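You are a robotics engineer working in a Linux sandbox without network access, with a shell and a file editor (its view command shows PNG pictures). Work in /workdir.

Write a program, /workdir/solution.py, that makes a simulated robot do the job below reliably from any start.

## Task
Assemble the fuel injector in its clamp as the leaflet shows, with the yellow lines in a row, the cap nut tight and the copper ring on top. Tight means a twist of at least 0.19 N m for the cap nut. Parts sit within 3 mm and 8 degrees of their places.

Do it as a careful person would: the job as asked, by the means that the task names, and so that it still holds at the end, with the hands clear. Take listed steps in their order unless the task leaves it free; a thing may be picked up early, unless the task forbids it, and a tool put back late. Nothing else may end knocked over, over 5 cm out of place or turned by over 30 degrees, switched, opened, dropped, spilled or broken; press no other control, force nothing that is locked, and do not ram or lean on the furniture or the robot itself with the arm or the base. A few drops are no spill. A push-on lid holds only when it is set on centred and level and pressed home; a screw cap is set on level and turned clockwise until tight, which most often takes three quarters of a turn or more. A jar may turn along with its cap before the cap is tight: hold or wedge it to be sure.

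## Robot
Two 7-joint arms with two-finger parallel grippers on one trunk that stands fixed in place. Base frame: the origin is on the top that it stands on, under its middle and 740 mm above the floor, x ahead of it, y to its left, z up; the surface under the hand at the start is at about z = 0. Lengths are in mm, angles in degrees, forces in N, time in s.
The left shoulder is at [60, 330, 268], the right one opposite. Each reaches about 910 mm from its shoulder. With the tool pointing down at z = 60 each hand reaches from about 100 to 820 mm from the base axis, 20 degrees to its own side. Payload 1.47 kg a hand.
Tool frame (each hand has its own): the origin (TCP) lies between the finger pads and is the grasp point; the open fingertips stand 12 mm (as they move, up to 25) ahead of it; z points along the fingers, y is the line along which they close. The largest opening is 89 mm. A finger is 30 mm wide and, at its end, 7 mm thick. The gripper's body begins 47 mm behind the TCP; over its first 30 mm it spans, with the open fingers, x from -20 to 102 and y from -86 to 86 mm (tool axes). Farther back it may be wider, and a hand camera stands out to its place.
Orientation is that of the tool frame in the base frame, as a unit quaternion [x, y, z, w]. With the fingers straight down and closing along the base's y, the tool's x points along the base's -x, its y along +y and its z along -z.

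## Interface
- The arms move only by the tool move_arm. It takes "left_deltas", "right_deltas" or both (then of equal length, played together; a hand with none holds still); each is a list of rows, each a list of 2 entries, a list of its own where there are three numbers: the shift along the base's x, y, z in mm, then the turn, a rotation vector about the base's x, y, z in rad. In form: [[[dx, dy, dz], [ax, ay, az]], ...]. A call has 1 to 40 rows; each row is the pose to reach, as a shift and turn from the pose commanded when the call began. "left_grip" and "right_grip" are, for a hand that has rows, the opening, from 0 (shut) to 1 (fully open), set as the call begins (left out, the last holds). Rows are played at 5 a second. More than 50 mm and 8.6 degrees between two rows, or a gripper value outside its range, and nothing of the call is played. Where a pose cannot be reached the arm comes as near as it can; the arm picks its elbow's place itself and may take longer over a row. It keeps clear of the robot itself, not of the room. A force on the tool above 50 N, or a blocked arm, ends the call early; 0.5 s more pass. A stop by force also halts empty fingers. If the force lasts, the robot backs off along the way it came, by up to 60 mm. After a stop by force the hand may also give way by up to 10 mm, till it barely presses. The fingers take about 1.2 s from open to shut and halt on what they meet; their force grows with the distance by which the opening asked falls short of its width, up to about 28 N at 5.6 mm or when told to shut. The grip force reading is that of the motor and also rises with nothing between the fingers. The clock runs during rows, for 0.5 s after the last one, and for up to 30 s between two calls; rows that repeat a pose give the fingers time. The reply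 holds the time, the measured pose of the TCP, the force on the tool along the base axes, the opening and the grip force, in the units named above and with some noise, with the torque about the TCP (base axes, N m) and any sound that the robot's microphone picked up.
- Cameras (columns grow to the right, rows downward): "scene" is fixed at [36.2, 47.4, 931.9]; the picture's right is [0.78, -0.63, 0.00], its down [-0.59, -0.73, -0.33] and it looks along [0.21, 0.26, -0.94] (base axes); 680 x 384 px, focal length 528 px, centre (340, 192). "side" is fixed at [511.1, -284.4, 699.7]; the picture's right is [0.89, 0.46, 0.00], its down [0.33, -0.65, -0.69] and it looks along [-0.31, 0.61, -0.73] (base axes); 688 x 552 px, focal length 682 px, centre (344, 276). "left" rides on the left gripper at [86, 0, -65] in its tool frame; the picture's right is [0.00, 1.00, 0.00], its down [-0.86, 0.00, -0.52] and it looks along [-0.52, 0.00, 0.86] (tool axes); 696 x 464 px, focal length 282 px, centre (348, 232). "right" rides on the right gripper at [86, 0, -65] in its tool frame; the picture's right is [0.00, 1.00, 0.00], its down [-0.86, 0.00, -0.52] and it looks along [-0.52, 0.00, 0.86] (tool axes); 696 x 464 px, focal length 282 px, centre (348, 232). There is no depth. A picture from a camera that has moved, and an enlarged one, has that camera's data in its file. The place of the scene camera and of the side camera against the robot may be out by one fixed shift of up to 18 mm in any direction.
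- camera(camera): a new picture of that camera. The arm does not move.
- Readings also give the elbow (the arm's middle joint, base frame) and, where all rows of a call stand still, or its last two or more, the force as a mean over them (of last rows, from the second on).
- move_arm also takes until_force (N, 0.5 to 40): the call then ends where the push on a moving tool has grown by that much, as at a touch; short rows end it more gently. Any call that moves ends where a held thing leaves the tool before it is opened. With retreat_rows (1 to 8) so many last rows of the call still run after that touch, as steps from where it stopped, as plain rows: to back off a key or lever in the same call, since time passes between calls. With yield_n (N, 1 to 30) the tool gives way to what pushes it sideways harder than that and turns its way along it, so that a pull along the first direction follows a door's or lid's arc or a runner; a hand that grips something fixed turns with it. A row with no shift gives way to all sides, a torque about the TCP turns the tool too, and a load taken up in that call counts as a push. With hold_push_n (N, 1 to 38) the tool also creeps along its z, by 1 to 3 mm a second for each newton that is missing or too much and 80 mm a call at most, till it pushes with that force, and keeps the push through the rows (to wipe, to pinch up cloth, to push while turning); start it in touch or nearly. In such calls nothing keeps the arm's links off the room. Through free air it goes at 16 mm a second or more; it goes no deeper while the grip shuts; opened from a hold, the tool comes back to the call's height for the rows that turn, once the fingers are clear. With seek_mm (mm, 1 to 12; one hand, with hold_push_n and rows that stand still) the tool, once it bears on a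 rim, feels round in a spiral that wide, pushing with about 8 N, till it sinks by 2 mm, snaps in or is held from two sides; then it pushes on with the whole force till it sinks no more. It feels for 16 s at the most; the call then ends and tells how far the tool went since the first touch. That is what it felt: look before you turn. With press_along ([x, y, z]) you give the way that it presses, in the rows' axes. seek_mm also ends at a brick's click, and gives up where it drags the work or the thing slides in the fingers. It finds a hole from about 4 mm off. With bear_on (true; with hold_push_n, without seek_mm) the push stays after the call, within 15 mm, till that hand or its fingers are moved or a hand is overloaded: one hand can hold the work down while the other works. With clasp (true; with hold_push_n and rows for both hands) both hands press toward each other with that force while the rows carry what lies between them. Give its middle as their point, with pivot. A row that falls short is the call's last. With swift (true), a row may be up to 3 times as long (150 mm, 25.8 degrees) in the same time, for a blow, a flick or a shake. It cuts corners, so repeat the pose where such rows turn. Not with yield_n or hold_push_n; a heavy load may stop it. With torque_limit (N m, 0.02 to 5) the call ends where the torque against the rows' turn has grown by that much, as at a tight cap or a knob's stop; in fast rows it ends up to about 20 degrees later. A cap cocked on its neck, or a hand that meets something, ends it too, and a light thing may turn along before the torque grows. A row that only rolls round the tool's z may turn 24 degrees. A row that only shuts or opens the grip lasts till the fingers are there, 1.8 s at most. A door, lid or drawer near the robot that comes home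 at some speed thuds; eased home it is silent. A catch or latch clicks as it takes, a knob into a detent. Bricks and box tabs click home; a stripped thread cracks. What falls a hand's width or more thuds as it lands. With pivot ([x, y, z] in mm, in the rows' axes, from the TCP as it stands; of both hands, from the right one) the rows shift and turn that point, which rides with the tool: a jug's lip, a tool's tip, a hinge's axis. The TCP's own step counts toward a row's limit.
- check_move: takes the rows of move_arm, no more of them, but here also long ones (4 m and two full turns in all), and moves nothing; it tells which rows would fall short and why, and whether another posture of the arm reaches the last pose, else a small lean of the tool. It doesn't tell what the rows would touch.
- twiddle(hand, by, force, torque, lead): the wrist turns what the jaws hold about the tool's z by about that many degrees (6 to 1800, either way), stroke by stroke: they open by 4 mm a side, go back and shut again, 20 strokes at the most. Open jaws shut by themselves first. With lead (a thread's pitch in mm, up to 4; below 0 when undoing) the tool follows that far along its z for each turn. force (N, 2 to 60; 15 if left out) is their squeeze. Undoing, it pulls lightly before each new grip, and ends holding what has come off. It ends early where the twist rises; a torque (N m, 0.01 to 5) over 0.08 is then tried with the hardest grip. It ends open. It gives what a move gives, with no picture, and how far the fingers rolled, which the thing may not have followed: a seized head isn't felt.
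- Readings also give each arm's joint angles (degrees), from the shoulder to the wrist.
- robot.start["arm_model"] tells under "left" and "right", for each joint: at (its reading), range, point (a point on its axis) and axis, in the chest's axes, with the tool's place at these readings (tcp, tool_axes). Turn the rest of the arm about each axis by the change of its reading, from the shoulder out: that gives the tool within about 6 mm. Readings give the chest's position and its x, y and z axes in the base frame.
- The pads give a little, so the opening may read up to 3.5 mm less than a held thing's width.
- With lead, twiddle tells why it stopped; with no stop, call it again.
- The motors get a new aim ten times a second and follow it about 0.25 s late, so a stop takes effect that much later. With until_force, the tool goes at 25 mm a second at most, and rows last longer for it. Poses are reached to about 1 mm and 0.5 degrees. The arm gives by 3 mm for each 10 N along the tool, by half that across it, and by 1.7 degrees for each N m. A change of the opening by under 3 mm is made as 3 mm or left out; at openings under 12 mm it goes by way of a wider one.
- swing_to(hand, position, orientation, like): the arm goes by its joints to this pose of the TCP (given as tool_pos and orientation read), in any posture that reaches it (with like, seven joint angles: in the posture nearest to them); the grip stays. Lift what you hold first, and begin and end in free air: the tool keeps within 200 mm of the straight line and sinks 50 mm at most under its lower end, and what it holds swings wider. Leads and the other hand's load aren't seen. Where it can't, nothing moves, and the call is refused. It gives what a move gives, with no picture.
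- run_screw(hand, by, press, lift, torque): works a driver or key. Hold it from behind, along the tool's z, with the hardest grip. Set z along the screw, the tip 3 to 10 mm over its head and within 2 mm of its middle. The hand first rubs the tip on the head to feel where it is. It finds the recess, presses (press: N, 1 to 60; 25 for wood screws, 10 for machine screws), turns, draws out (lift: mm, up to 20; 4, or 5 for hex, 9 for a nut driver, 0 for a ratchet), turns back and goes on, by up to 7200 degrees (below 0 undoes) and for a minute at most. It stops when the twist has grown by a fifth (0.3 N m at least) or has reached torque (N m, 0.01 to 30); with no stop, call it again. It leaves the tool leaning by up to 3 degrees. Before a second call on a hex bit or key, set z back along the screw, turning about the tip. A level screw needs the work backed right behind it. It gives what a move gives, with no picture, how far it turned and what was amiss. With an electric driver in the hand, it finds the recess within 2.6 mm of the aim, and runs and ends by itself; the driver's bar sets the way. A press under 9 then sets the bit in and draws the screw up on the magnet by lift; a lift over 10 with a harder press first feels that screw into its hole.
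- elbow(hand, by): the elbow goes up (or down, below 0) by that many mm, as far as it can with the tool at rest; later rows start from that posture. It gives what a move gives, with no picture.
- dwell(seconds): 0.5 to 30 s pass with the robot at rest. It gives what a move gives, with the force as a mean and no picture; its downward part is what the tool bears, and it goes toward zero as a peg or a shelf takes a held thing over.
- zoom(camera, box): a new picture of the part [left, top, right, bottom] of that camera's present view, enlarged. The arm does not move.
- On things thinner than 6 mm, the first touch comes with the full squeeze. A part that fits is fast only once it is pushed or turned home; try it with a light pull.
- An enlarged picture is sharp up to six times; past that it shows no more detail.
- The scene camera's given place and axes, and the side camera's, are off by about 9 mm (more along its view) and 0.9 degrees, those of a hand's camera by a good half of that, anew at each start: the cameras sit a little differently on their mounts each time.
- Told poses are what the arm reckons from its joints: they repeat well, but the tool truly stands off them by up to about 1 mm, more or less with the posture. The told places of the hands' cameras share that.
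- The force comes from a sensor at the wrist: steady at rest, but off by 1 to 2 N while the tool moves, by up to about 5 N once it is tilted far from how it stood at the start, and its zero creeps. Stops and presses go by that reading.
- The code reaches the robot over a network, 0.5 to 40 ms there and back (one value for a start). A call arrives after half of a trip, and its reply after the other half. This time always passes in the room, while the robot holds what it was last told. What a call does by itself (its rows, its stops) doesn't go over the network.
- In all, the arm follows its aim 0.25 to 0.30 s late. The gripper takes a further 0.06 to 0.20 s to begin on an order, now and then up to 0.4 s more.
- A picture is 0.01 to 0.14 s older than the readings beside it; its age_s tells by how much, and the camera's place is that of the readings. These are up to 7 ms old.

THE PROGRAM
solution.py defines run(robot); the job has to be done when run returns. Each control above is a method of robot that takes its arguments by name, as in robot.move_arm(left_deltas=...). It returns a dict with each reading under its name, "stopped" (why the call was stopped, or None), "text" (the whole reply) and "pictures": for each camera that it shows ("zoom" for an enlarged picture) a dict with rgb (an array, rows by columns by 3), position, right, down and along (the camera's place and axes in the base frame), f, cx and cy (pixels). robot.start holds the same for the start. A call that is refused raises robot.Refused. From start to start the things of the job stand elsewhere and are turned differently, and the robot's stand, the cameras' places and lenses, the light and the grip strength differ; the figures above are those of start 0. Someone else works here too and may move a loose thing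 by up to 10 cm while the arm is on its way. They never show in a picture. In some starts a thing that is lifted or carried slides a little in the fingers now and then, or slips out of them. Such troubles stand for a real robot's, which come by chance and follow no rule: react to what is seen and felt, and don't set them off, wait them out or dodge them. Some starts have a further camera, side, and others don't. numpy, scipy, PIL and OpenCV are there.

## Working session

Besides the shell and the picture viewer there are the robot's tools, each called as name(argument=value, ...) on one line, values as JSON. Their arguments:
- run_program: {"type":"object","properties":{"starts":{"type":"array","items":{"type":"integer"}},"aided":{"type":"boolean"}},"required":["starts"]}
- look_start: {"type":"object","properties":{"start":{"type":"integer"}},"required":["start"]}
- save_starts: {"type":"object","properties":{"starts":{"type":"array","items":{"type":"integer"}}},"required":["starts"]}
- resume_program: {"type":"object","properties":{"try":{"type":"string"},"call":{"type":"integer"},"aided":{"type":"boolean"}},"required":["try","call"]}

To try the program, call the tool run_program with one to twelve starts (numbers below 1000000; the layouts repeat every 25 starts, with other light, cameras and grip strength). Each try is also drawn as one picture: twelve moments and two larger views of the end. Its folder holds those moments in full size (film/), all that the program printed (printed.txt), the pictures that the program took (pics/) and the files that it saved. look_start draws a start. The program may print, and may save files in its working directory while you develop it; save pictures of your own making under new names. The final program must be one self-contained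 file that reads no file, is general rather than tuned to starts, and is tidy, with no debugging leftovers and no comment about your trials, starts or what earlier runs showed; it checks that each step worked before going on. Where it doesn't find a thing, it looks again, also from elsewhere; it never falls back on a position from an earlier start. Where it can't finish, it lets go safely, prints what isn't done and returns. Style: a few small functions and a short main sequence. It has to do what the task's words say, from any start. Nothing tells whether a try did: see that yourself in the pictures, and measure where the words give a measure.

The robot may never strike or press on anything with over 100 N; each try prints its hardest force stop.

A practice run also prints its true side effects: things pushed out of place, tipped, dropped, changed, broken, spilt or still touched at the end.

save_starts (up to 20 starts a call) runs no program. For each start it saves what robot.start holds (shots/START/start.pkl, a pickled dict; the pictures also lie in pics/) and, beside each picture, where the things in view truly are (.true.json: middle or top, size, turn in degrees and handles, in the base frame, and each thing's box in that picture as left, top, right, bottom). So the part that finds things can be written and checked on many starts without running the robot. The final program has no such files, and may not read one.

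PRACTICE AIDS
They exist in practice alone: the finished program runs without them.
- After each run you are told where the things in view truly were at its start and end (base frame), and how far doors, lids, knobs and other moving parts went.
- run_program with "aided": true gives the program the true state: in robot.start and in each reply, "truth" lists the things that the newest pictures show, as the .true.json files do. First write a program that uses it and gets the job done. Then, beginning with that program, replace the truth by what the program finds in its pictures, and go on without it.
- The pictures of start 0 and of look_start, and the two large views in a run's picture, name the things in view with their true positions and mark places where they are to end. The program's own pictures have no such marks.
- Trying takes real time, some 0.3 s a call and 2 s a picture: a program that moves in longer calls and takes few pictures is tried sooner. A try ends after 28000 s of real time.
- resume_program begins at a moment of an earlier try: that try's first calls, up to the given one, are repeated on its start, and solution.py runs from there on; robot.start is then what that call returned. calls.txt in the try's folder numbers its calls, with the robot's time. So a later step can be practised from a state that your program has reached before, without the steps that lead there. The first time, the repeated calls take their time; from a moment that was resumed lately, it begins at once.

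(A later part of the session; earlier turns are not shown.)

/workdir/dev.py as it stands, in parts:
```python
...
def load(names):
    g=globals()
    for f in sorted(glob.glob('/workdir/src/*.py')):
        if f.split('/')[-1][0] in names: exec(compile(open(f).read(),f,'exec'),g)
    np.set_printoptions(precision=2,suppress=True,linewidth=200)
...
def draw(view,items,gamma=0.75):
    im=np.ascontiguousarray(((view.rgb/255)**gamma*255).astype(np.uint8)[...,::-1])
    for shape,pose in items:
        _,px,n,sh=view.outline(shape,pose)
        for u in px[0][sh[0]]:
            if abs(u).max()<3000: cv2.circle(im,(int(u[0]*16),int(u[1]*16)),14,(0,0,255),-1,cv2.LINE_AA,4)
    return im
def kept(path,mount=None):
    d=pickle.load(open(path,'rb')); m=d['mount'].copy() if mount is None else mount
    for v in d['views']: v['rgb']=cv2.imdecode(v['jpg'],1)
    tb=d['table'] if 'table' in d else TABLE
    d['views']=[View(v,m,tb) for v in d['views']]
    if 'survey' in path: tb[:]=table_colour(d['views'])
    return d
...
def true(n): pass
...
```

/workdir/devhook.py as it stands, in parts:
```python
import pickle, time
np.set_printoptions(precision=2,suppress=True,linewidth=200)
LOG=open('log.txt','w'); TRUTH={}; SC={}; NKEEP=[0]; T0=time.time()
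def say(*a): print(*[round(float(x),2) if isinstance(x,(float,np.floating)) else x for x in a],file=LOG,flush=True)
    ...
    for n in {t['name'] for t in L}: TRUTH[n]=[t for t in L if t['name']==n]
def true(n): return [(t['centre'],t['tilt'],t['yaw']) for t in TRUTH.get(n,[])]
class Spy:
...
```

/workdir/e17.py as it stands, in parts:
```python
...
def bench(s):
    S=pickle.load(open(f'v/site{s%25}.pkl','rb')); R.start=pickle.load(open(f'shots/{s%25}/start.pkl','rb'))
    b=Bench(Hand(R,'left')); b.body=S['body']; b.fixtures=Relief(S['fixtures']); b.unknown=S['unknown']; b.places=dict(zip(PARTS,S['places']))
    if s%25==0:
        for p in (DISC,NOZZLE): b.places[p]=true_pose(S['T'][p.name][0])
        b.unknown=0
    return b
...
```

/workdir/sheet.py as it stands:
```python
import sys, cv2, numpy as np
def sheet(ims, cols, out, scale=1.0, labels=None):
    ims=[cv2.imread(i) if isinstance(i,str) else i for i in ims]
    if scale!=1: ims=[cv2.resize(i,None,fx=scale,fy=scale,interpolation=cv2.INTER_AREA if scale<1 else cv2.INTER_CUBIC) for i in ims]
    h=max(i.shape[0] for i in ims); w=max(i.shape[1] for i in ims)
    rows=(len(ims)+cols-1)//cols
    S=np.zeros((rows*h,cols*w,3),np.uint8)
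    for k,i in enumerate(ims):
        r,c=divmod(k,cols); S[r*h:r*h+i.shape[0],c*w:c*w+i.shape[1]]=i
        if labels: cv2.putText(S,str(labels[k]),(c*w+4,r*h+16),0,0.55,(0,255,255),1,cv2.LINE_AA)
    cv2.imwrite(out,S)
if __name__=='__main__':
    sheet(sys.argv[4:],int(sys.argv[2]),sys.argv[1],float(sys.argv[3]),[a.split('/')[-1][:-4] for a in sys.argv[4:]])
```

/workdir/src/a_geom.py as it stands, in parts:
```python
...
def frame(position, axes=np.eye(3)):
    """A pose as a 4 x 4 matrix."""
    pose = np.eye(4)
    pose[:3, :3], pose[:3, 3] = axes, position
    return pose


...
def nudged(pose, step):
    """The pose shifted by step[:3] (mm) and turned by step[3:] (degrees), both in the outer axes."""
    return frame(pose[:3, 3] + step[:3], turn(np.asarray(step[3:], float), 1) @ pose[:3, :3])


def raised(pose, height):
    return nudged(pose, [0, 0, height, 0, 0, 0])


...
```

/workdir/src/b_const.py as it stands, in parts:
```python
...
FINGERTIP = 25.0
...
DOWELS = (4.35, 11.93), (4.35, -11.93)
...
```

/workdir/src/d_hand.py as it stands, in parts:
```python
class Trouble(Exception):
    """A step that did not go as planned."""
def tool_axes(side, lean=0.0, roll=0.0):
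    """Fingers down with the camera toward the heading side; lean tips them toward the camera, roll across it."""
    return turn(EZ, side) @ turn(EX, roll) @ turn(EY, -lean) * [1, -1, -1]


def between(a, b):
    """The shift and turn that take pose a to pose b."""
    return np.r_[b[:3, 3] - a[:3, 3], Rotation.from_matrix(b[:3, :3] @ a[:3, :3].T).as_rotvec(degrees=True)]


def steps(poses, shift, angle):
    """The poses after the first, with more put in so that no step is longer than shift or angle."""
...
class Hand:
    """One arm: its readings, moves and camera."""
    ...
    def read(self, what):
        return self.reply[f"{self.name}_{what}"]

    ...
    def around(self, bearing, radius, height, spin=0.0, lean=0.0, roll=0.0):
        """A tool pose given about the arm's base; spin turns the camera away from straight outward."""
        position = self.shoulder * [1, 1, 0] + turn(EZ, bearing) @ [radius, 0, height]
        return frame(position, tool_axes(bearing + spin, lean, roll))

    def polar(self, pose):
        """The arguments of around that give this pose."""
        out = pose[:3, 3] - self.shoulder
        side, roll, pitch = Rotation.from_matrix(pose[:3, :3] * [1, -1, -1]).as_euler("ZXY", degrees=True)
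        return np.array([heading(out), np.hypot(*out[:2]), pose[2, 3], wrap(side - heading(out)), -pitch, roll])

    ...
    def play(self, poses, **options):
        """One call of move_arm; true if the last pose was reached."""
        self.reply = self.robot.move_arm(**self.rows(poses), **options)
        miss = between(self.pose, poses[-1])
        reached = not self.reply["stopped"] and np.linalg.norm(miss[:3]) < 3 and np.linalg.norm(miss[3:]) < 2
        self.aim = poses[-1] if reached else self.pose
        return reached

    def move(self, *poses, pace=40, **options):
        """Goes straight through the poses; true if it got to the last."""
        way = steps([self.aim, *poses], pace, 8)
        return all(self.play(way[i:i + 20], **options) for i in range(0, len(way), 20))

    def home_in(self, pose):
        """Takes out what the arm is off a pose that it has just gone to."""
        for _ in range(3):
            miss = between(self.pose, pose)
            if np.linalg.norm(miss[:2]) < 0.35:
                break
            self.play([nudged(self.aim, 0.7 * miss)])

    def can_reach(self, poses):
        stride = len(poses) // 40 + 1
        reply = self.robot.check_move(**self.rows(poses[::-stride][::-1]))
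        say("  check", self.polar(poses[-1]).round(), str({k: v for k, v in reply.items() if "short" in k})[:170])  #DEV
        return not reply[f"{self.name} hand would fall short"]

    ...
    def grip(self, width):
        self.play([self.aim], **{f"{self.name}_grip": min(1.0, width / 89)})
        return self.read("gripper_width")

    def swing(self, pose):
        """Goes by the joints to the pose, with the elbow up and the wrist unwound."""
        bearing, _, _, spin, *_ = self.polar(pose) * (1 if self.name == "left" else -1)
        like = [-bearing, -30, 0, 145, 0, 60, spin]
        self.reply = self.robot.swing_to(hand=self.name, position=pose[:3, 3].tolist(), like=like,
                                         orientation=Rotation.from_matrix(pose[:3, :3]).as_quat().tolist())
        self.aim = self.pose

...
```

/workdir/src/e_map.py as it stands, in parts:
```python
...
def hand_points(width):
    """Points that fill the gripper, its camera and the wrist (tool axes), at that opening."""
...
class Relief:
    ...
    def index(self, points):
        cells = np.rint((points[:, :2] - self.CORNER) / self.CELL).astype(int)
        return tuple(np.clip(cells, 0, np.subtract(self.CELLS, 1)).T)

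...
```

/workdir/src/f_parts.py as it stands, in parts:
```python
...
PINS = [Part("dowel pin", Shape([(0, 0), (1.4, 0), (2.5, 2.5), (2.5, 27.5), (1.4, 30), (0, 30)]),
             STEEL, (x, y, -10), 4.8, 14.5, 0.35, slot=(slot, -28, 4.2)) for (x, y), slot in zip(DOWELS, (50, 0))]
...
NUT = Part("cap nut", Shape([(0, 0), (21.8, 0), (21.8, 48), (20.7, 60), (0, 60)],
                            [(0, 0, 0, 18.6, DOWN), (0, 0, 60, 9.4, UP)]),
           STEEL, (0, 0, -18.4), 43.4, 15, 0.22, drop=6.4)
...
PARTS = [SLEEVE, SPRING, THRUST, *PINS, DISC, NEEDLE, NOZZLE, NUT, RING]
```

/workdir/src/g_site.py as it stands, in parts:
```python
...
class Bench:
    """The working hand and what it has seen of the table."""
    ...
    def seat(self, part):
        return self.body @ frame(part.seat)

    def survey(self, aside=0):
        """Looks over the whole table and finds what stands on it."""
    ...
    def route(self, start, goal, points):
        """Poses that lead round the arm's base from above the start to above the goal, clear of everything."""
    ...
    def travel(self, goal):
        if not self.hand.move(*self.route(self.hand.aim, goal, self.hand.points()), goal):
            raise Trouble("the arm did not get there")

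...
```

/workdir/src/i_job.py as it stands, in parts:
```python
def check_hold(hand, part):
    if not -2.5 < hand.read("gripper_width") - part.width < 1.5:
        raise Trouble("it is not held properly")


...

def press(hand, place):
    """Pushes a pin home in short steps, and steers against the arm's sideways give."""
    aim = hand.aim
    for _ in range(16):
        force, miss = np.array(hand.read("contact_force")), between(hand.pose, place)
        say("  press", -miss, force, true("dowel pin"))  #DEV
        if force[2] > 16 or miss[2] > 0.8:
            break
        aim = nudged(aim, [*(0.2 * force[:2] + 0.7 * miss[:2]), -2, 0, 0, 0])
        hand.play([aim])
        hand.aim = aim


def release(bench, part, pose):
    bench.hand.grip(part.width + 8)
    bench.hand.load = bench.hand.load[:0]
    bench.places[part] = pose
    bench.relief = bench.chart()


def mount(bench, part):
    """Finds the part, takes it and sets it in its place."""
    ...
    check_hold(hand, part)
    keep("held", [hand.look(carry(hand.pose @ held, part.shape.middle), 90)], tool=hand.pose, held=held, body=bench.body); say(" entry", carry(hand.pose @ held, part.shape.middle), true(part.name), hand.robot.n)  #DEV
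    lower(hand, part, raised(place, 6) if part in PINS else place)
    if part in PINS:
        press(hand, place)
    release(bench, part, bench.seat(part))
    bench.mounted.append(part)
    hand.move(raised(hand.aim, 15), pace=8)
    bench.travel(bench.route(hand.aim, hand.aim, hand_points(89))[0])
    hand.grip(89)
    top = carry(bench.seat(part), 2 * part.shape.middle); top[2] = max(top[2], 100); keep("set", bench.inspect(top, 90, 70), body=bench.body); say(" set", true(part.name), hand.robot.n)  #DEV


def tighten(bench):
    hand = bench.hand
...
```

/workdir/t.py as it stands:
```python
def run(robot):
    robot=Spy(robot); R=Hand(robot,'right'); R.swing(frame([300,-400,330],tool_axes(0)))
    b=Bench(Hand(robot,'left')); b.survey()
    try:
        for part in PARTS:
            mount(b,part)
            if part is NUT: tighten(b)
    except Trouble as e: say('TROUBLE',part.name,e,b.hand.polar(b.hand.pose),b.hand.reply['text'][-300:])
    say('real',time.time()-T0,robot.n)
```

```bash
cd /workdir && sed -i 's/return not reply\[f"{self.name} hand would fall short"\]/return f"{self.name} hand would fall short" not in reply/' src/d_hand.py && cat > mk <<'E'
#!/bin/bash
cd /workdir; for f in src/*.py devhook.py t.py; do cat $f; echo; echo; done > solution.py; python -c "import solution"; rm -f log.txt
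E
cat > lg <<'E'
#!/bin/bash
d=${2:+$(ls -d /workdir/runs/*_start$2 | tail -1)}; d=${d:-$(ls -d /workdir/runs/* | tail -1)}
cat $d/log.txt | sed 's/np.float..//g; s/\.0\([],)]\)/\1/g' | tr -d "(),'" | tr -s " " | cut -c1-${1:-200}
E
chmod +x mk lg; ./mk
```

```text
(no output)
```

run_program(starts=[42], aided=true)

```text
start 42: the program ran to its end; ended at 79 s after 35 calls; force stops 0; side effects: none; picture: runs/028_start42/film.png
truly, at the start (base frame, mm): spacer sleeve middle [472.0, 514.0, 7.0], turned 8.0 degrees; spring middle [308.0, 562.0, 16.0], turned 143.0 degrees; thrust piece middle [225.0, 348.0, 10.0], turned -143.0 degrees; dowel pin middle [346.0, 423.0, 19.0], turned -100.0 degrees; dowel pin middle [337.0, 373.0, 19.0], turned -100.0 degrees; stop disc middle [482.0, 303.0, 6.0], turned -51.0 degrees; nozzle needle middle [355.0, 472.0, 31.0], turned -100.0 degrees; nozzle middle [248.0, 292.0, 30.0], turned -70.0 degrees; copper ring middle [361.0, 128.0, 18.0], turned -91.0 degrees; cap nut middle [464.0, 129.0, 22.0], turned -46.0 degrees; parts holder middle [373.0, 418.0, 14.0], turned -100.0 degrees; ring peg middle [361.0, 128.0, 11.0], turned -91.0 degrees; valve bonnet middle [342.0, -155.0, 23.0], turned -94.0 degrees; injector leaflet middle [634.0, 241.0, 133.0], turned -93.0 degrees; corroded disc middle [449.0, -203.0, 37.0], turned -94.0 degrees
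truly, at the end (base frame, mm): spacer sleeve middle [491.0, 460.0, 7.0], turned 6.0 degrees; spring middle [308.0, 562.0, 16.0], turned 143.0 degrees; thrust piece middle [225.0, 348.0, 10.0], turned -143.0 degrees; dowel pin middle [346.0, 423.0, 19.0], turned -100.0 degrees; dowel pin middle [337.0, 373.0, 19.0], turned -100.0 degrees; stop disc middle [482.0, 303.0, 6.0], turned -51.0 degrees; nozzle needle middle [355.0, 472.0, 31.0], turned -100.0 degrees; nozzle middle [248.0, 292.0, 30.0], turned -70.0 degrees; copper ring middle [361.0, 128.0, 18.0], turned -91.0 degrees; cap nut middle [464.0, 129.0, 22.0], turned -46.0 degrees; parts holder middle [373.0, 418.0, 14.0], turned -100.0 degrees; injector leaflet middle [634.0, 241.0, 133.0], turned -93.0 degrees; new disc middle [323.0, -289.0, 37.0], turned -94.0 degrees; valve leaflet middle [593.0, -483.0, 133.0], turned -94.0 degrees; corroded disc middle [449.0, -203.0, 37.0], turned -94.0 degrees; valve bonnet middle [342.0, -155.0, 23.0], turned -94.0 degrees
```

```bash
cd /workdir && ./lg 220 | grep -v "check.*{}"
```

```text
body [350.78 256.47 100.4 ] 176.34 0.96 [-0.39 4.56 2.55 -0.38 -0.21 -0.4 ]
locate spacer sleeve [470.64 514.22 6.4 ] 1.0 [0.84 0.29 0.35 0.35] [[472 514 7] 0 8]
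 hover 0.0 [0. 0.] [ 24.17 450.11 29.4 5.83 -0. 0. ] [-4.49 -0. 0. ] 0.03
TROUBLE spacer sleeve it is no longer where it was [ 24.21 449.2 49.8 5.81 0.26 0.52] dth: 88.8
right_grasp_force: 0.0
right_joint angles: [-15.5 -45.1 -0.6 137.2 -0.3 88.1 -16.1]
right_elbow: [-104 -285 512.2]
left joints allow a turn about the tools z of: [180 -210]
chest position: [-0 -0.1 268]
chest axes: [[1 0 0] [0 1 0] [0 0 1]]
real 81.6 35
```

```bash
cd /workdir && cat > t.py <<'E'
def run(robot):
    robot=Spy(robot); R=Hand(robot,'right'); R.swing(frame([300,-400,330],tool_axes(0)))
    b=Bench(Hand(robot,'left')); b.survey(); h=b.hand
    for part in PARTS:
        for attempt in range(2):
            try:
                mount(b,part)
                if part is NUT: tighten(b)
                break
            except Trouble as e:
                say('TROUBLE',part.name,e,h.polar(h.pose),h.read('gripper_width'),true(part.name),robot.n)
                if attempt or len(h.load): return
                b.travel(h.around(h.polar(h.pose)[0],280,330)); h.grip(89); b.survey(10)
    say('real',time.time()-T0,robot.n)
E
./mk
```

```text
(no output)
```

run_program(starts=[42], aided=true)

```text
start 42: the program ran to its end; ended at 87 s after 41 calls; force stops 0; side effects: none; picture: runs/029_start42/film.png
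truly, at the start (base frame, mm): spacer sleeve middle [472.0, 514.0, 7.0], turned 8.0 degrees; spring middle [308.0, 562.0, 16.0], turned 143.0 degrees; thrust piece middle [225.0, 348.0, 10.0], turned -143.0 degrees; dowel pin middle [346.0, 423.0, 19.0], turned -100.0 degrees; dowel pin middle [337.0, 373.0, 19.0], turned -100.0 degrees; stop disc middle [482.0, 303.0, 6.0], turned -51.0 degrees; nozzle needle middle [355.0, 472.0, 31.0], turned -100.0 degrees; nozzle middle [248.0, 292.0, 30.0], turned -70.0 degrees; copper ring middle [361.0, 128.0, 18.0], turned -91.0 degrees; cap nut middle [464.0, 129.0, 22.0], turned -46.0 degrees; parts holder middle [373.0, 418.0, 14.0], turned -100.0 degrees; ring peg middle [361.0, 128.0, 11.0], turned -91.0 degrees; valve bonnet middle [342.0, -155.0, 23.0], turned -94.0 degrees; injector leaflet middle [634.0, 241.0, 133.0], turned -93.0 degrees; corroded disc middle [449.0, -203.0, 37.0], turned -94.0 degrees
truly, at the end (base frame, mm): spacer sleeve middle [455.0, 419.0, 7.0], turned -20.0 degrees; spring middle [308.0, 562.0, 16.0], turned 143.0 degrees; thrust piece middle [225.0, 348.0, 10.0], turned -143.0 degrees; dowel pin middle [346.0, 423.0, 19.0], turned -100.0 degrees; dowel pin middle [337.0, 373.0, 19.0], turned -100.0 degrees; stop disc middle [482.0, 303.0, 6.0], turned -51.0 degrees; nozzle needle middle [355.0, 472.0, 31.0], turned -100.0 degrees; nozzle middle [248.0, 292.0, 30.0], turned -70.0 degrees; copper ring middle [361.0, 128.0, 18.0], turned -91.0 degrees; cap nut middle [464.0, 129.0, 22.0], turned -46.0 degrees; parts holder middle [373.0, 418.0, 14.0], turned -100.0 degrees; injector leaflet middle [634.0, 241.0, 133.0], turned -93.0 degrees; ring peg middle [361.0, 128.0, 11.0],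 turned -91.0 degrees; new disc middle [323.0, -289.0, 37.0], turned -94.0 degrees; valve leaflet middle [593.0, -483.0, 133.0], turned -94.0 degrees; corroded disc middle [449.0, -203.0, 37.0], turned -94.0 degrees
```

```bash
cd /workdir && ./lg 220 | grep -v "check.*{}"
```

```text
body [350.74 256.37 100.4 ] 176.21 0.96 [-0.41 4.71 2.81 -0.34 -0.2 -0.22]
locate spacer sleeve [470.64 514.07 6.57] 1.0 [0.87 0.29 0.35 0.38] [[472 514 7] 0 8]
 hover 1.0 [-0.02 0.24] [ 24.16 450.05 29.57 5.84 -0. 0. ] [-4.6 -0. 0. ] 0.03
 gripped 16.0 [-0.17 0. -0.13 0. 0.06 0. ] [-0.1 0.1 0.8] 39
 STOP 41 move_arm stopped in row 8 left hand: the held thing left the tool; the commanded pose is now the measured one
TROUBLE spacer sleeve the arm did not get there [ 6.42 380.28 94.7 1.26 -0.22 0.13] 0.0 [[455 419 7] 0 -20] 41
```

```bash
cd /workdir && python - <<'E'
p='src/d_hand.py'; s=open(p).read()
s=s.replace('''        self.aim = poses[-1] if reached else self.pose
''','''        self.aim = poses[-1] if reached else self.pose
        if "left the tool" in (self.reply["stopped"] or "") and len(self.load):
            self.load = self.load[:0]
            raise Trouble("it slipped out of the fingers")
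''')
open(p,'w').write(s)
p='t.py'; s=open(p).read()
s=s.replace("range(2)","range(4)").replace("if attempt or","if attempt==3 or")
open(p,'w').write(s)
E
./mk
```

```text
(no output)
```

run_program(starts=[42], aided=true)

```text
start 42: the program ran to its end; ended at 237 s after 159 calls; force stops 0; side effects: none; picture: runs/030_start42/film.png
truly, at the start (base frame, mm): spacer sleeve middle [472.0, 514.0, 7.0], turned 8.0 degrees; spring middle [308.0, 562.0, 16.0], turned 143.0 degrees; thrust piece middle [225.0, 348.0, 10.0], turned -143.0 degrees; dowel pin middle [346.0, 423.0, 19.0], turned -100.0 degrees; dowel pin middle [337.0, 373.0, 19.0], turned -100.0 degrees; stop disc middle [482.0, 303.0, 6.0], turned -51.0 degrees; nozzle needle middle [355.0, 472.0, 31.0], turned -100.0 degrees; nozzle middle [248.0, 292.0, 30.0], turned -70.0 degrees; copper ring middle [361.0, 128.0, 18.0], turned -91.0 degrees; cap nut middle [464.0, 129.0, 22.0], turned -46.0 degrees; parts holder middle [373.0, 418.0, 14.0], turned -100.0 degrees; ring peg middle [361.0, 128.0, 11.0], turned -91.0 degrees; valve bonnet middle [342.0, -155.0, 23.0], turned -94.0 degrees; injector leaflet middle [634.0, 241.0, 133.0], turned -93.0 degrees; corroded disc middle [449.0, -203.0, 37.0], turned -94.0 degrees
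truly, at the end (base frame, mm): spacer sleeve middle [350.0, 255.0, 51.0], turned -43.0 degrees; spring middle [351.0, 256.0, 73.0], turned 87.0 degrees; thrust piece middle [351.0, 255.0, 90.0], turned -167.0 degrees; dowel pin middle [345.0, 422.0, 19.0], turned -107.0 degrees; dowel pin middle [346.0, 244.0, 107.0], turned -120.0 degrees; stop disc middle [482.0, 303.0, 6.0], turned -51.0 degrees; nozzle needle middle [354.0, 471.0, 31.0], turned -100.0 degrees; nozzle middle [248.0, 292.0, 30.0], turned -70.0 degrees; copper ring middle [361.0, 128.0, 18.0], turned -91.0 degrees; cap nut middle [464.0, 129.0, 22.0], turned -46.0 degrees; parts holder middle [373.0, 417.0, 14.0], turned -100.0 degrees; ring peg middle [361.0, 128.0, 11.0], turned -91.0 degrees; new disc middle [323.0, -289.0, 37.0], turned -94.0 degrees; injector leaflet middle [634.0, 241.0, 133.0], turned -93.0 degrees; valve leaflet middle [593.0, -483.0, 133.0], turned -94.0 degrees; corroded disc middle [449.0, -203.0, 37.0], turned -94.0 degrees
```

```bash
cd /workdir && ./lg 220 | grep -v "check.*{}"
```

```text
body [350.78 256.12 100.4 ] 176.21 0.91 [-0.69 4.78 2.52 -0.29 -0.1 -0.18]
locate spacer sleeve [470.75 514.11 6.33] 1.0 [0.86 0.25 0.3 0.24] [[472 514 7] 0 8]
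 hover 0.98 [-0.05 -0.25] [ 24.15 450.17 29.33 5.85 -0. 0. ] [-4.56 -0. 0. ] 0.03
 gripped 16.0 [ 0.47 0. -0.17 -0. -0.12 0. ] [0 0.6 0.7] 41
 entry [350.7 256.34 109.83] [[351 256 110] 1 -41] 45
 peck [-0.33 0.23 0.23 0.09 -0.02 -0.09] [-0.7 0.4 0.4] 16.0 [[351 256 104] 1 -41]
 set [[350 255 51] 0 -43] 54
locate spring [307.01 562.35 14.64] 1.0 [0.79 0.31 0.31 0.31] [[308 562 16] 0 143]
 hover 0.75 [-0.46 0.16] [ 43.26 339.19 40.14 1.74 -0. 0. ] [-4.56 -0. 0. ] 0.01
 gripped 16.0 [-0.4 -0. 0.24 0. 0.04 -0. ] [-0.5 0.6 0.4] 68
 entry [350.56 256.39 119.63] [[351 256 120] 0 79] 74
 peck [0.2 0.05 0.04 0.05 0.27 0.27] [-0.1 0.1 0.2] 16.0 [[351 255 102] 0 79]
 set [[351 255 73] 0 87] 83
locate thrust piece [224.82 348.49 9.32] 1.0 [0.75 0.17 0.15 0.19] [[225 348 10] 0 -143]
 hover 0.49 [ 0.11 -0.1 ] [ 6.67 160. 38.36 -6.67 -9. 0. ] [-4.65 -9. 0. ] 14.49
 gripped 16.0 [-0.5 -0. 0.14 -0. -0.18 0. ] [-0.4 0.8 0.6] 97
 entry [350.96 256.25 113.86] [[351 256 114] 0 -162] 101
 peck [ 0.2 0.71 -0.88 0.03 -0.46 -0.03] [-0.5 0.4 0.3] 16.0 [[351 256 99] 1 -162]
 set [[351 255 90] 0 -167] 110
locate dowel pin [336.2 373.73 19.17] 1.0 [0.6] [[346 423 19] 0 -100 [337 373 19] 0 -100]
 hover 0.53 [-0.38 -0.21] [ 9.02 279.66 43.67 5.98 -0. 0. ] [12.85 -0. 0. ] 0.1
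 gripped 4.8 [ 0.05 0. 0.27 -0. 0.07 0. ] [-0.4 0 0.1] 124
 entry [345.92 244.4 119.17] [[346 422 19] 0 -100 [346 244 119] 0 -119] 130
 peck [-0.2 -0. 0.57 0.23 -0.17 -0.1 ] [-0.7 0.1 2.6] 4.8 [[346 422 19] 0 -100 [346 244 112] 0 -119]
 press [-0.2 -0. 6.57 0.23 -0.17 -0.1 ] [-0.7 0.1 2.6] [[346 422 19] 0 -100 [346 244 112] 0 -119]
 press [-0.1 -0. 6.47 0.23 -0.05 0.01] [-2.2 0.7 6.1] [[346 422 19] 0 -100 [346 244 112] 0 -119]
 press [ 0.2 -0.1 5.67 0.23 -0.05 -0.1 ] [-3.4 1. 8.5] [[346 422 19] 0 -100 [346 244 111] 0 -119]
 press [-0.1 -0.2 4.17 0.22 -0.4 0.01] [-1.2 1.5 8.9] [[346 422 19] 0 -100 [346 244 109] 1 -119]
 press [-0. -0. 4.17 -0.01 -0.39 -0.1 ] [-3.6 -1.4 13.6] [[346 422 19] 0 -100 [346 244 109] 0 -119]
 press [ 0.3 -0.3 3.27 -0.01 -0.39 0.01] [-3.2 0.5 15.3] [[346 422 19] 0 -100 [346 244 109] 0 -119]
 press [ 0.1 0.1 2.07 -0.02 -0.62 0.01] [-1.2 0.2 15.6] [[346 422 19] 0 -100 [346 244 107] 0 -119]
 press [ 0.1 -0.2 1.07 -0.02 -0.73 0.01] [-2.6 0.7 18.8] [[346 422 19] 0 -100 [346 244 107] 0 -120]
 set [[346 422 19] 0 -100 [346 244 107] 0 -120] 146
locate dowel pin [345.13 422.5 19.11] 1.0 [0.69] [[346 422 19] 0 -100 [346 244 107] 0 -120]
 hover 0.5 [0.17 0.02] [ 17.99 299.79 43.61 -2.99 -0. 0. ] [ 8.31 -0. 0. ] 0.04
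 gripped 4.8 [ 0.75 -0. 0.11 -0. -0.04 -0. ] [-0.4 0.1 0.5] 158
TROUBLE dowel pin it is not held properly [ 18.05 300.08 71. -3.11 0.03 0.23] 0.0 [[345 422 19] 3 -107 [346 244 107] 0 -120] 159
```

```bash
cd /workdir && cat > sh.py <<'E'
import dev; dev.load('abcdefgh'); from dev import *
d=sorted(glob.glob(f'runs/{sys.argv[1]}*'))[-1]; ims=[]; L=[]
for f in sorted(glob.glob(d+'/k*.pkl')):
    if any(t in f.split('/')[-1] for t in sys.argv[2].split(',')):
        for v in kept(f)['views']: ims.append(draw(v,[],0.7)[:,116:580]); L.append(f.split('/')[-1][:-4])
sheet(ims,int(sys.argv[3]),'v/a.png',float(sys.argv[4]),L)
E
python sh.py 030 held,set 3 0.6
```

```text
(no output)
```

View /workdir/v/a.png

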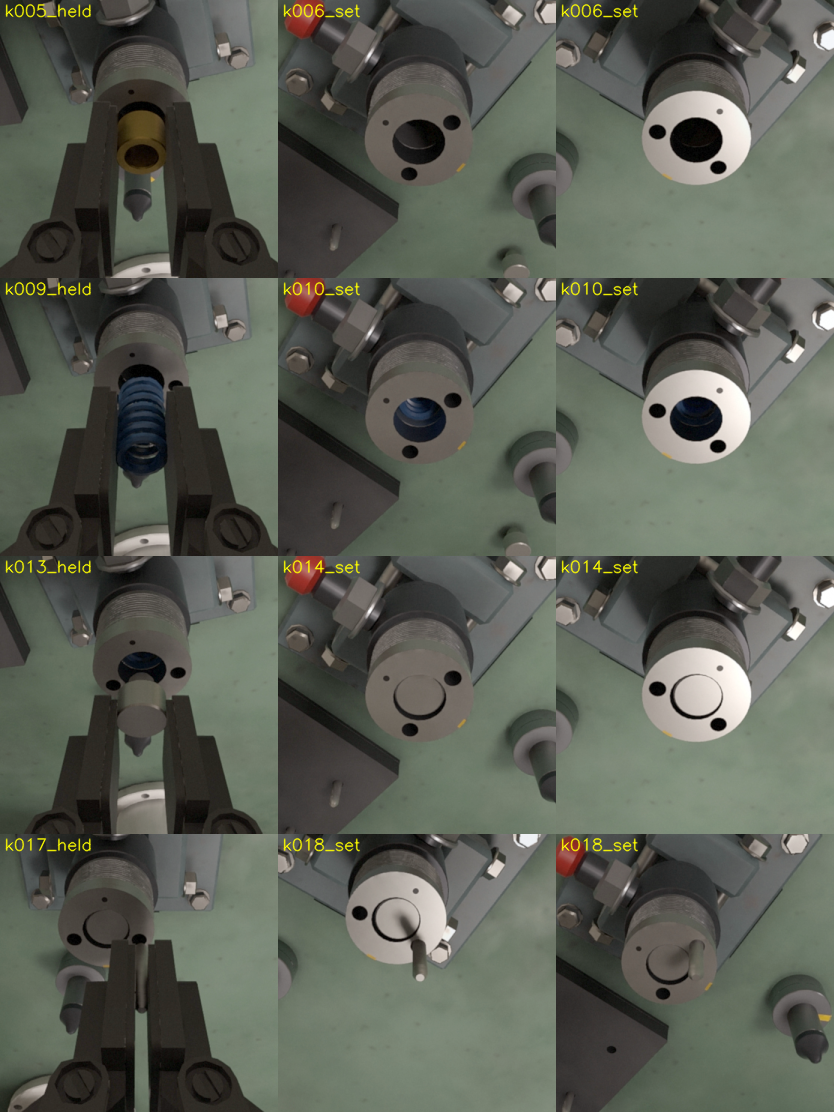

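```bash
cd /workdir && python - <<'E'
p='src/i_job.py'; s=open(p).read()
s=s.replace('''    if not -2.5 < hand.read("gripper_width") - part.width < 1.5:
        raise Trouble("it is not held properly")
''','''    excess = hand.read("gripper_width") - part.width
    if excess < -0.7 * part.width:
        hand.load = hand.load[:0]
    if not -2.5 < excess < 1.5:
        raise Trouble("it is not held properly")
''')
a=s.index("def press("); b=s.index("def release(")
s=s[:a]+'''def press(hand, home, enough, most):
    """Pushes down in short steps, steering against the arm's sideways give; true if the tool got home."""
    aim = hand.aim
    for _ in range(20):
        force, miss = np.array(hand.read("contact_force")), between(hand.pose, home)
        if force[2] > (enough if miss[2] > -1 else most) or miss[2] > 2:
            break
        aim = nudged(aim, [*(0.25 * force[:2] + 0.7 * miss[:2]), -2.5, 0, 0, 0])
        hand.play([aim])
        hand.aim = aim
    say("  press", _, -miss[:3], force, true("dowel pin"))  #DEV
    hand.move(raised(home, 1.5 - miss[2]), pace=4)
    return -1 < miss[2] <= 2


def drive_home(bench, pin):
    """Presses on the pin's top with the shut fingers."""
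    hand = bench.hand
    home = hand.around(*hand.polar(raised(bench.seat(pin), pin.shape.height + 24))[:3])
    hand.grip(0)
    bench.travel(raised(home, 10))
    hand.move(home, pace=2.5, until_force=3)
    if not press(hand, home, 24, 40):
        raise Trouble("it would not go home")


def right_pins(bench):
    """Pinches both pins at once, which sets them upright."""
    hand = bench.hand
    pose = bench.body @ frame([DOWELS[0][0], 0, FINGERTIP + 4], tool_axes(180))
    hand.grip(16)
    bench.travel(raised(pose, 20))
    if hand.move(pose, pace=4, until_force=5):
        hand.home_in(pose)
        hand.grip(0)
        say("  pinch", hand.read("gripper_width"), hand.read("contact_force"), true("dowel pin"))  #DEV
        hand.grip(16)
    hand.move(raised(pose, 35))


'''+s[b:]
s=s.replace("        press(hand, place)\n","        press(hand, place, 12, 12)\n")
s=s.replace('''    bench.travel(bench.route(hand.aim, hand.aim, hand_points(89))[0])
''','''    bench.travel(bench.route(hand.aim, hand.aim, hand_points(89))[0])
    if part in PINS:
        drive_home(bench, part)
    if part is PINS[1]:
        right_pins(bench)
''')
open(p,'w').write(s)
p='devhook.py'; s=open(p).read()
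s=s.replace("return [(t['centre'],t['tilt'],t['yaw']) for t in TRUTH.get(n,[])]","return 'T'+';'.join('%d %d %d t%d y%d'%(*t['centre'],t['tilt'],t['yaw']) for t in TRUTH.get(n,[])) if TRUTH else ''").replace("precision=2","precision=1")
open(p,'w').write(s)
p='src/d_hand.py'; s=open(p).read()
s=s.replace('''        say("  check", self.polar(poses[-1]).round(), str({k: v for k, v in reply.items() if "short" in k})[:170])  #DEV''','''        [say("  check", self.polar(poses[-1]).round(), v[v.find("("):][:60]) for k, v in reply.items() if "short" in k]  #DEV''')
open(p,'w').write(s)
E
./mk
```

```text
(no output)
```

run_program(starts=[42,41], aided=true)

```text
start 42: the program ran to its end; ended at 584 s after 336 calls; force stops 0; side effects: none; picture: runs/031_start42/film.png
truly, at the start (base frame, mm): spacer sleeve middle [472.0, 514.0, 7.0], turned 8.0 degrees; spring middle [308.0, 562.0, 16.0], turned 143.0 degrees; thrust piece middle [225.0, 348.0, 10.0], turned -143.0 degrees; dowel pin middle [346.0, 423.0, 19.0], turned -100.0 degrees; dowel pin middle [337.0, 373.0, 19.0], turned -100.0 degrees; stop disc middle [482.0, 303.0, 6.0], turned -51.0 degrees; nozzle needle middle [355.0, 472.0, 31.0], turned -100.0 degrees; nozzle middle [248.0, 292.0, 30.0], turned -70.0 degrees; copper ring middle [361.0, 128.0, 18.0], turned -91.0 degrees; cap nut middle [464.0, 129.0, 22.0], turned -46.0 degrees; parts holder middle [373.0, 418.0, 14.0], turned -100.0 degrees; ring peg middle [361.0, 128.0, 11.0], turned -91.0 degrees; valve bonnet middle [342.0, -155.0, 23.0], turned -94.0 degrees; injector leaflet middle [634.0, 241.0, 133.0], turned -93.0 degrees; corroded disc middle [449.0, -203.0, 37.0], turned -94.0 degrees
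truly, at the end (base frame, mm): spacer sleeve middle [351.0, 255.0, 51.0], turned -49.0 degrees; spring middle [352.0, 256.0, 73.0], turned 86.0 degrees; thrust piece middle [352.0, 255.0, 90.0], turned -168.0 degrees; dowel pin middle [348.0, 268.0, 105.0], turned -120.0 degrees; dowel pin middle [346.0, 244.0, 106.0], turned -120.0 degrees; stop disc middle [351.0, 256.0, 106.0], turned -93.0 degrees; nozzle needle middle [351.0, 256.0, 127.0], turned -148.0 degrees; nozzle middle [351.0, 256.0, 142.0], turned -93.0 degrees; copper ring middle [351.0, 256.0, 144.0], turned -79.0 degrees; cap nut middle [351.0, 255.0, 112.0], turned -105.0 degrees; ring peg middle [361.0, 128.0, 11.0], turned -91.0 degrees; parts holder middle [373.0, 418.0, 14.0], turned -100.0 degrees; injector leaflet middle [634.0, 241.0, 133.0], turned -93.0 degrees; new disc middle [323.0, -289.0, 37.0], turned -94.0 degrees; valve leaflet middle [593.0, -483.0, 133.0], turned -94.0 degrees; corroded disc middle [449.0, -203.0, 37.0], turned -94.0 degrees

start 41: the program ran to its end; ended at 320 s after 165 calls; force stops 0; side effects: none; picture: runs/031_start41/film.png
truly, at the start (base frame, mm): spacer sleeve middle [496.0, 532.0, 7.0], turned -2.0 degrees; spring middle [522.0, 210.0, 16.0], turned -96.0 degrees; thrust piece middle [512.0, 90.0, 10.0], turned -39.0 degrees; dowel pin middle [313.0, 410.0, 19.0], turned -126.0 degrees; dowel pin middle [283.0, 370.0, 19.0], turned -126.0 degrees; stop disc middle [515.0, 258.0, 6.0], turned 102.0 degrees; nozzle needle middle [342.0, 451.0, 31.0], turned -126.0 degrees; nozzle middle [369.0, 117.0, 30.0], turned 100.0 degrees; copper ring middle [256.0, 11.0, 18.0], turned -132.0 degrees; cap nut middle [269.0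, 130.0, 22.0], turned 154.0 degrees; ring peg middle [256.0, 11.0, 11.0], turned -132.0 degrees; parts holder middle [335.0, 394.0, 14.0], turned -126.0 degrees; injector leaflet middle [648.0, 124.0, 133.0], turned -99.0 degrees; valve bonnet middle [345.0, -174.0, 23.0], turned -100.0 degrees; corroded disc middle [447.0, -232.0, 37.0], turned -100.0 degrees
truly, at the end (base frame, mm): spacer sleeve middle [393.0, 233.0, 51.0], turned -62.0 degrees; spring middle [393.0, 233.0, 73.0], turned -45.0 degrees; thrust piece middle [508.0, 135.0, 10.0], turned 47.0 degrees; dowel pin middle [313.0, 410.0, 19.0], turned -126.0 degrees; dowel pin middle [283.0, 370.0, 19.0], turned -126.0 degrees; stop disc middle [515.0, 258.0, 6.0], turned 102.0 degrees; nozzle needle middle [342.0, 451.0, 31.0], turned -126.0 degrees; nozzle middle [369.0, 117.0, 30.0], turned 100.0 degrees; copper ring middle [256.0, 11.0, 18.0], turned -132.0 degrees; cap nut middle [269.0, 130.0, 22.0], turned 154.0 degrees; injector leaflet middle [648.0, 124.0, 133.0], turned -99.0 degrees; ring peg middle [256.0, 11.0, 11.0], turned -132.0 degrees; parts holder middle [335.0, 394.0, 14.0], turned -126.0 degrees; new disc middle [313.0, -306.0, 37.0], turned -100.0 degrees; valve bonnet middle [345.0, -174.0, 23.0], turned -100.0 degrees; corroded disc middle [447.0, -232.0, 37.0], turned -100.0 degrees
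```

```bash
cd /workdir && for s in 42 41; do ./lg 170 $s | grep -v "^locate\|gripped\|hover\|STOP"; done
```

```text
body [350.8 256.3 100.4] 176.04 0.98 [-0.6 4.7 2.4 -0.3 -0.2 -0.1]
 entry [350. 256.4 109.7] T350 255 109 t0 y-42 44
 peck [-0.2 -0. 0.4 0.3 -0. 0.1] [0 0.4 0.4] 16.0 T351 255 104 t0 y-41
 set T350 255 51 t0 y-49 53
 entry [350.8 256.2 119.7] T351 255 121 t0 y80 73
 peck [ 0.9 -0.4 13.3 -0.1 0.1 0.2] [-0.5 0.3 0.6] 15.7 T352 255 116 t0 y80
 peck [-0.2 0.7 -0. -0.1 0.1 -0.4] [-0.2 0.2 0.1] 15.7 T351 256 102 t0 y79
 set T352 256 73 t0 y86 84
 entry [350.5 256.4 112.9] T351 256 113 t0 y-162 102
 peck [-0.7 0.2 0.6 -0.1 0. -0.1] [-0.3 0.4 0.4] 16.0 T351 256 99 t0 y-162
 set T352 255 90 t0 y-168 111
 entry [345. 244.3 119.1] T346 423 19 t0 y-100;345 243 119 t0 y-119 129
 peck [-0. -0.3 0.2 0.3 -0. 0.2] [0.8 1.7 1.3] 4.8 T346 423 19 t0 y-100;346 244 112 t0 y-119
 press 3 [ 0.3 -0.1 4.4] [-3.1 -0.6 13. ] T346 423 19 t0 y-100;346 244 110 t0 y-120
 press 8 [ 1.1 -0.1 0.9] [-1.2 -0.9 29. ] T346 423 19 t0 y-100;347 243 107 t7 y-120
 set T346 423 19 t0 y-100;346 244 106 t4 y-120 154
 entry [347.5 268.8 118.8] T348 268 119 t0 y-119;346 244 106 t4 y-120 170
 peck [ 0.1 0.2 0.7 -0. -0.1 -0. ] [-0.1 -0.3 1.7] 4.8 T348 268 112 t0 y-119;346 244 106 t4 y-120
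 press 4 [ 0. -0.1 1.9] [-2.4 -0.2 13.3] T348 268 107 t0 y-119;346 244 106 t4 y-120
 press 7 [ 2.1 -0.2 -0.9] [-1. -0.8 27.2] T349 268 105 t7 y-119;346 244 106 t4 y-120
 set T348 268 105 t2 y-120;347 243 106 t7 y-120 199
 entry [350.8 256.4 130.7] T351 256 130 t0 y-94 214
 peck [ 0.3 -0.2 -0. 0.1 0. 0.2] [-0.5 0.1 0.4] 34.7 T352 256 106 t0 y-94
 set T351 255 106 t0 y-94 223
 entry [351.4 256.8 150.6] T352 256 150 t0 y-149 240
 peck [-0.1 0.5 0.5 0.1 -0.2 0.3] [0 -0.2 0.8] 8.0 T351 256 127 t0 y-149
 set T351 256 127 t0 y-148 249
 entry [350.7 256.6 154.5] T351 256 155 t0 y-93 264
 peck [ 0.1 0.1 0.1 -0.1 -0.1 0.3] [2.2 -0.9 -0.4] 17.9 T351 256 143 t0 y-93
 set T352 255 142 t0 y-93 273
 entry [350.7 256.2 197.5] T350 256 197 t1 y-110 290
 peck [ 0.1 -0.3 20.1 0.1 -0.2 -0.1] [-1 -0.7 -0.2] 44.5 T351 255 138 t1 y-110
 peck [ 0.5 -0. 0.1 0.3 0.1 0.4] [-0.5 -1.1 -0.8] 44.5 T351 255 118 t0 y-109
 set T351 255 118 t0 y-109 302
 twiddle 1110.0 [350.7 256.4 129.9] T351 255 114 t0 y-144 T351 256 142 t0 y-93 T351 256 106 t0 y-93 309
 twiddle 306.0 [350.7 256. 128.3] T351 255 112 t0 y-105 T351 256 142 t0 y-93 T351 256 106 t0 y-93 310
 entry [350.8 256.5 178.3] T351 256 179 t0 y-79 327
 peck [ 0.2 0.4 0.4 0. 0.2 -0.3] [-0.4 0 0.5] 32.8 T351 256 148 t0 y-79
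 set T351 256 144 t0 y-79 336
real 461.72 336
body [393. 233.3 100.4] 170.39 0.97 [-1.5 4. -1.5 0.1 -0. -0.4]
 entry [392.8 233.1 110.3] T393 233 110 t0 y-41 43
 peck [ 0.2 -0.2 0.1 -0. -0.1 0.3] [-0.2 0.2 -0.3] 15.7 T393 233 103 t0 y-41
 set T393 234 51 t0 y-62 52
 entry [393.5 233.5 119.8] T393 234 120 t1 y-45 72
 peck [-0.1 0.5 -0.6 -0.3 0.2 0.2] [0 -0.2 -0.2] 15.4 T393 234 101 t1 y-45
 set T393 233 73 t0 y-45 81
TROUBLE thrust piece it is no longer where it was [-28. 511. 55.7 -31.7 -0. 0. ] 28.2 T508 135 10 t180 y47 90
TROUBLE thrust piece it is no longer where it was [-23.2 490. 53.9 -36.6 0.1 0.1] 28.2 T508 135 10 t180 y47 115
TROUBLE thrust piece it is no longer where it was [-23.2 490.9 55. -37.1 0.1 0.3] 28.2 T508 135 10 t180 y47 140
TROUBLE thrust piece it is no longer where it was [-23.2 490.9 55.4 -36.7 0.4 0.1] 28.2 T508 135 10 t180 y47 165
```

```bash
cd /workdir && python - <<'E'
import pickle
for i in range(25):
    T=pickle.load(open(f'v/site{i}.pkl','rb'))['T']
    o=[(n,t['tilt']) for n,L in T.items() for t in L if t['tilt']>3 and (n!='cap nut' or abs(t['tilt']-90)>2)]
    if o: print(i,o,end='; ')
E
./lg 170 42 | grep "STOP"; ./lg 170 41 | grep -m4 -A1 "locate thrust"| head -4; python sh.py 031_start41 thrust 6 0.45
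```

```text
3 [('spring', 90)]; 7 [('spacer sleeve', 90)]; 8 [('spacer sleeve', 90)];  STOP 310 twiddle the twist at the wrist rose to the torque asked for
locate thrust piece [511.2 89.7 9.7] 1.0 [0.73 0.14 0.16 0.19] T512 90 10 t0 y-39
 hover 0.0 [0. 0.] [-28.1 511.1 36.7 -31.9 -0. 0. ] [ 6.6 -0. 0. ] 4.53
--
locate thrust piece [510.8 136.2 7.8] 1.0 [0.44 0.27 0.19 0.2] T508 135 10 t180 y47
```

View /workdir/v/a.png

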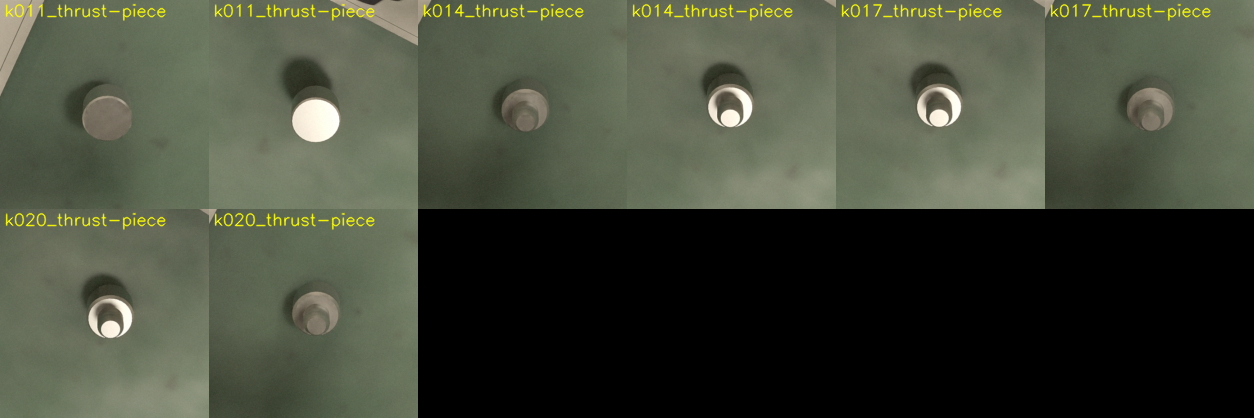

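```bash
cd /workdir && sed -n 176,200p runs/031_start42/calls.txt | cut -c1-150 | tr '\n' ';'
python - <<'E'
import dev; dev.load('abcdefgh'); from dev import *
ims=[]
for f in sorted(glob.glob('runs/031_start42/k*.pkl'))[17:]:
    if 'set' in f or 'held' in f:
        for v in kept(f)['views'][:1+('022' in f)]: ims.append(draw(v,[],0.7)[:,116:580])
sheet(ims[2:],4,'v/a.png',.6)
E
```

```text
176 254.3 s move_arm;177 256.2 s move_arm;178 257.2 s move_arm;179 258.4 s move_arm;180 259.5 s move_arm;181 260.9 s move_arm;182 262.7 s move_arm;183 263.5 s move_arm;184 264.3 s move_arm;185 265.0 s move_arm;186 265.8 s move_arm;187 266.6 s move_arm;188 267.4 s move_arm;189 268.1 s move_arm;190 269.7 s move_arm;191 270.9 s move_arm;192 272.2 s move_arm;193 273.4 s move_arm;194 274.2 s move_arm;195 275.9 s move_arm;196 277.9 s move_arm;197 278.0 s zoom;198 281.6 s move_arm;199 281.6 s zoom;200 284.0 s move_arm;
```

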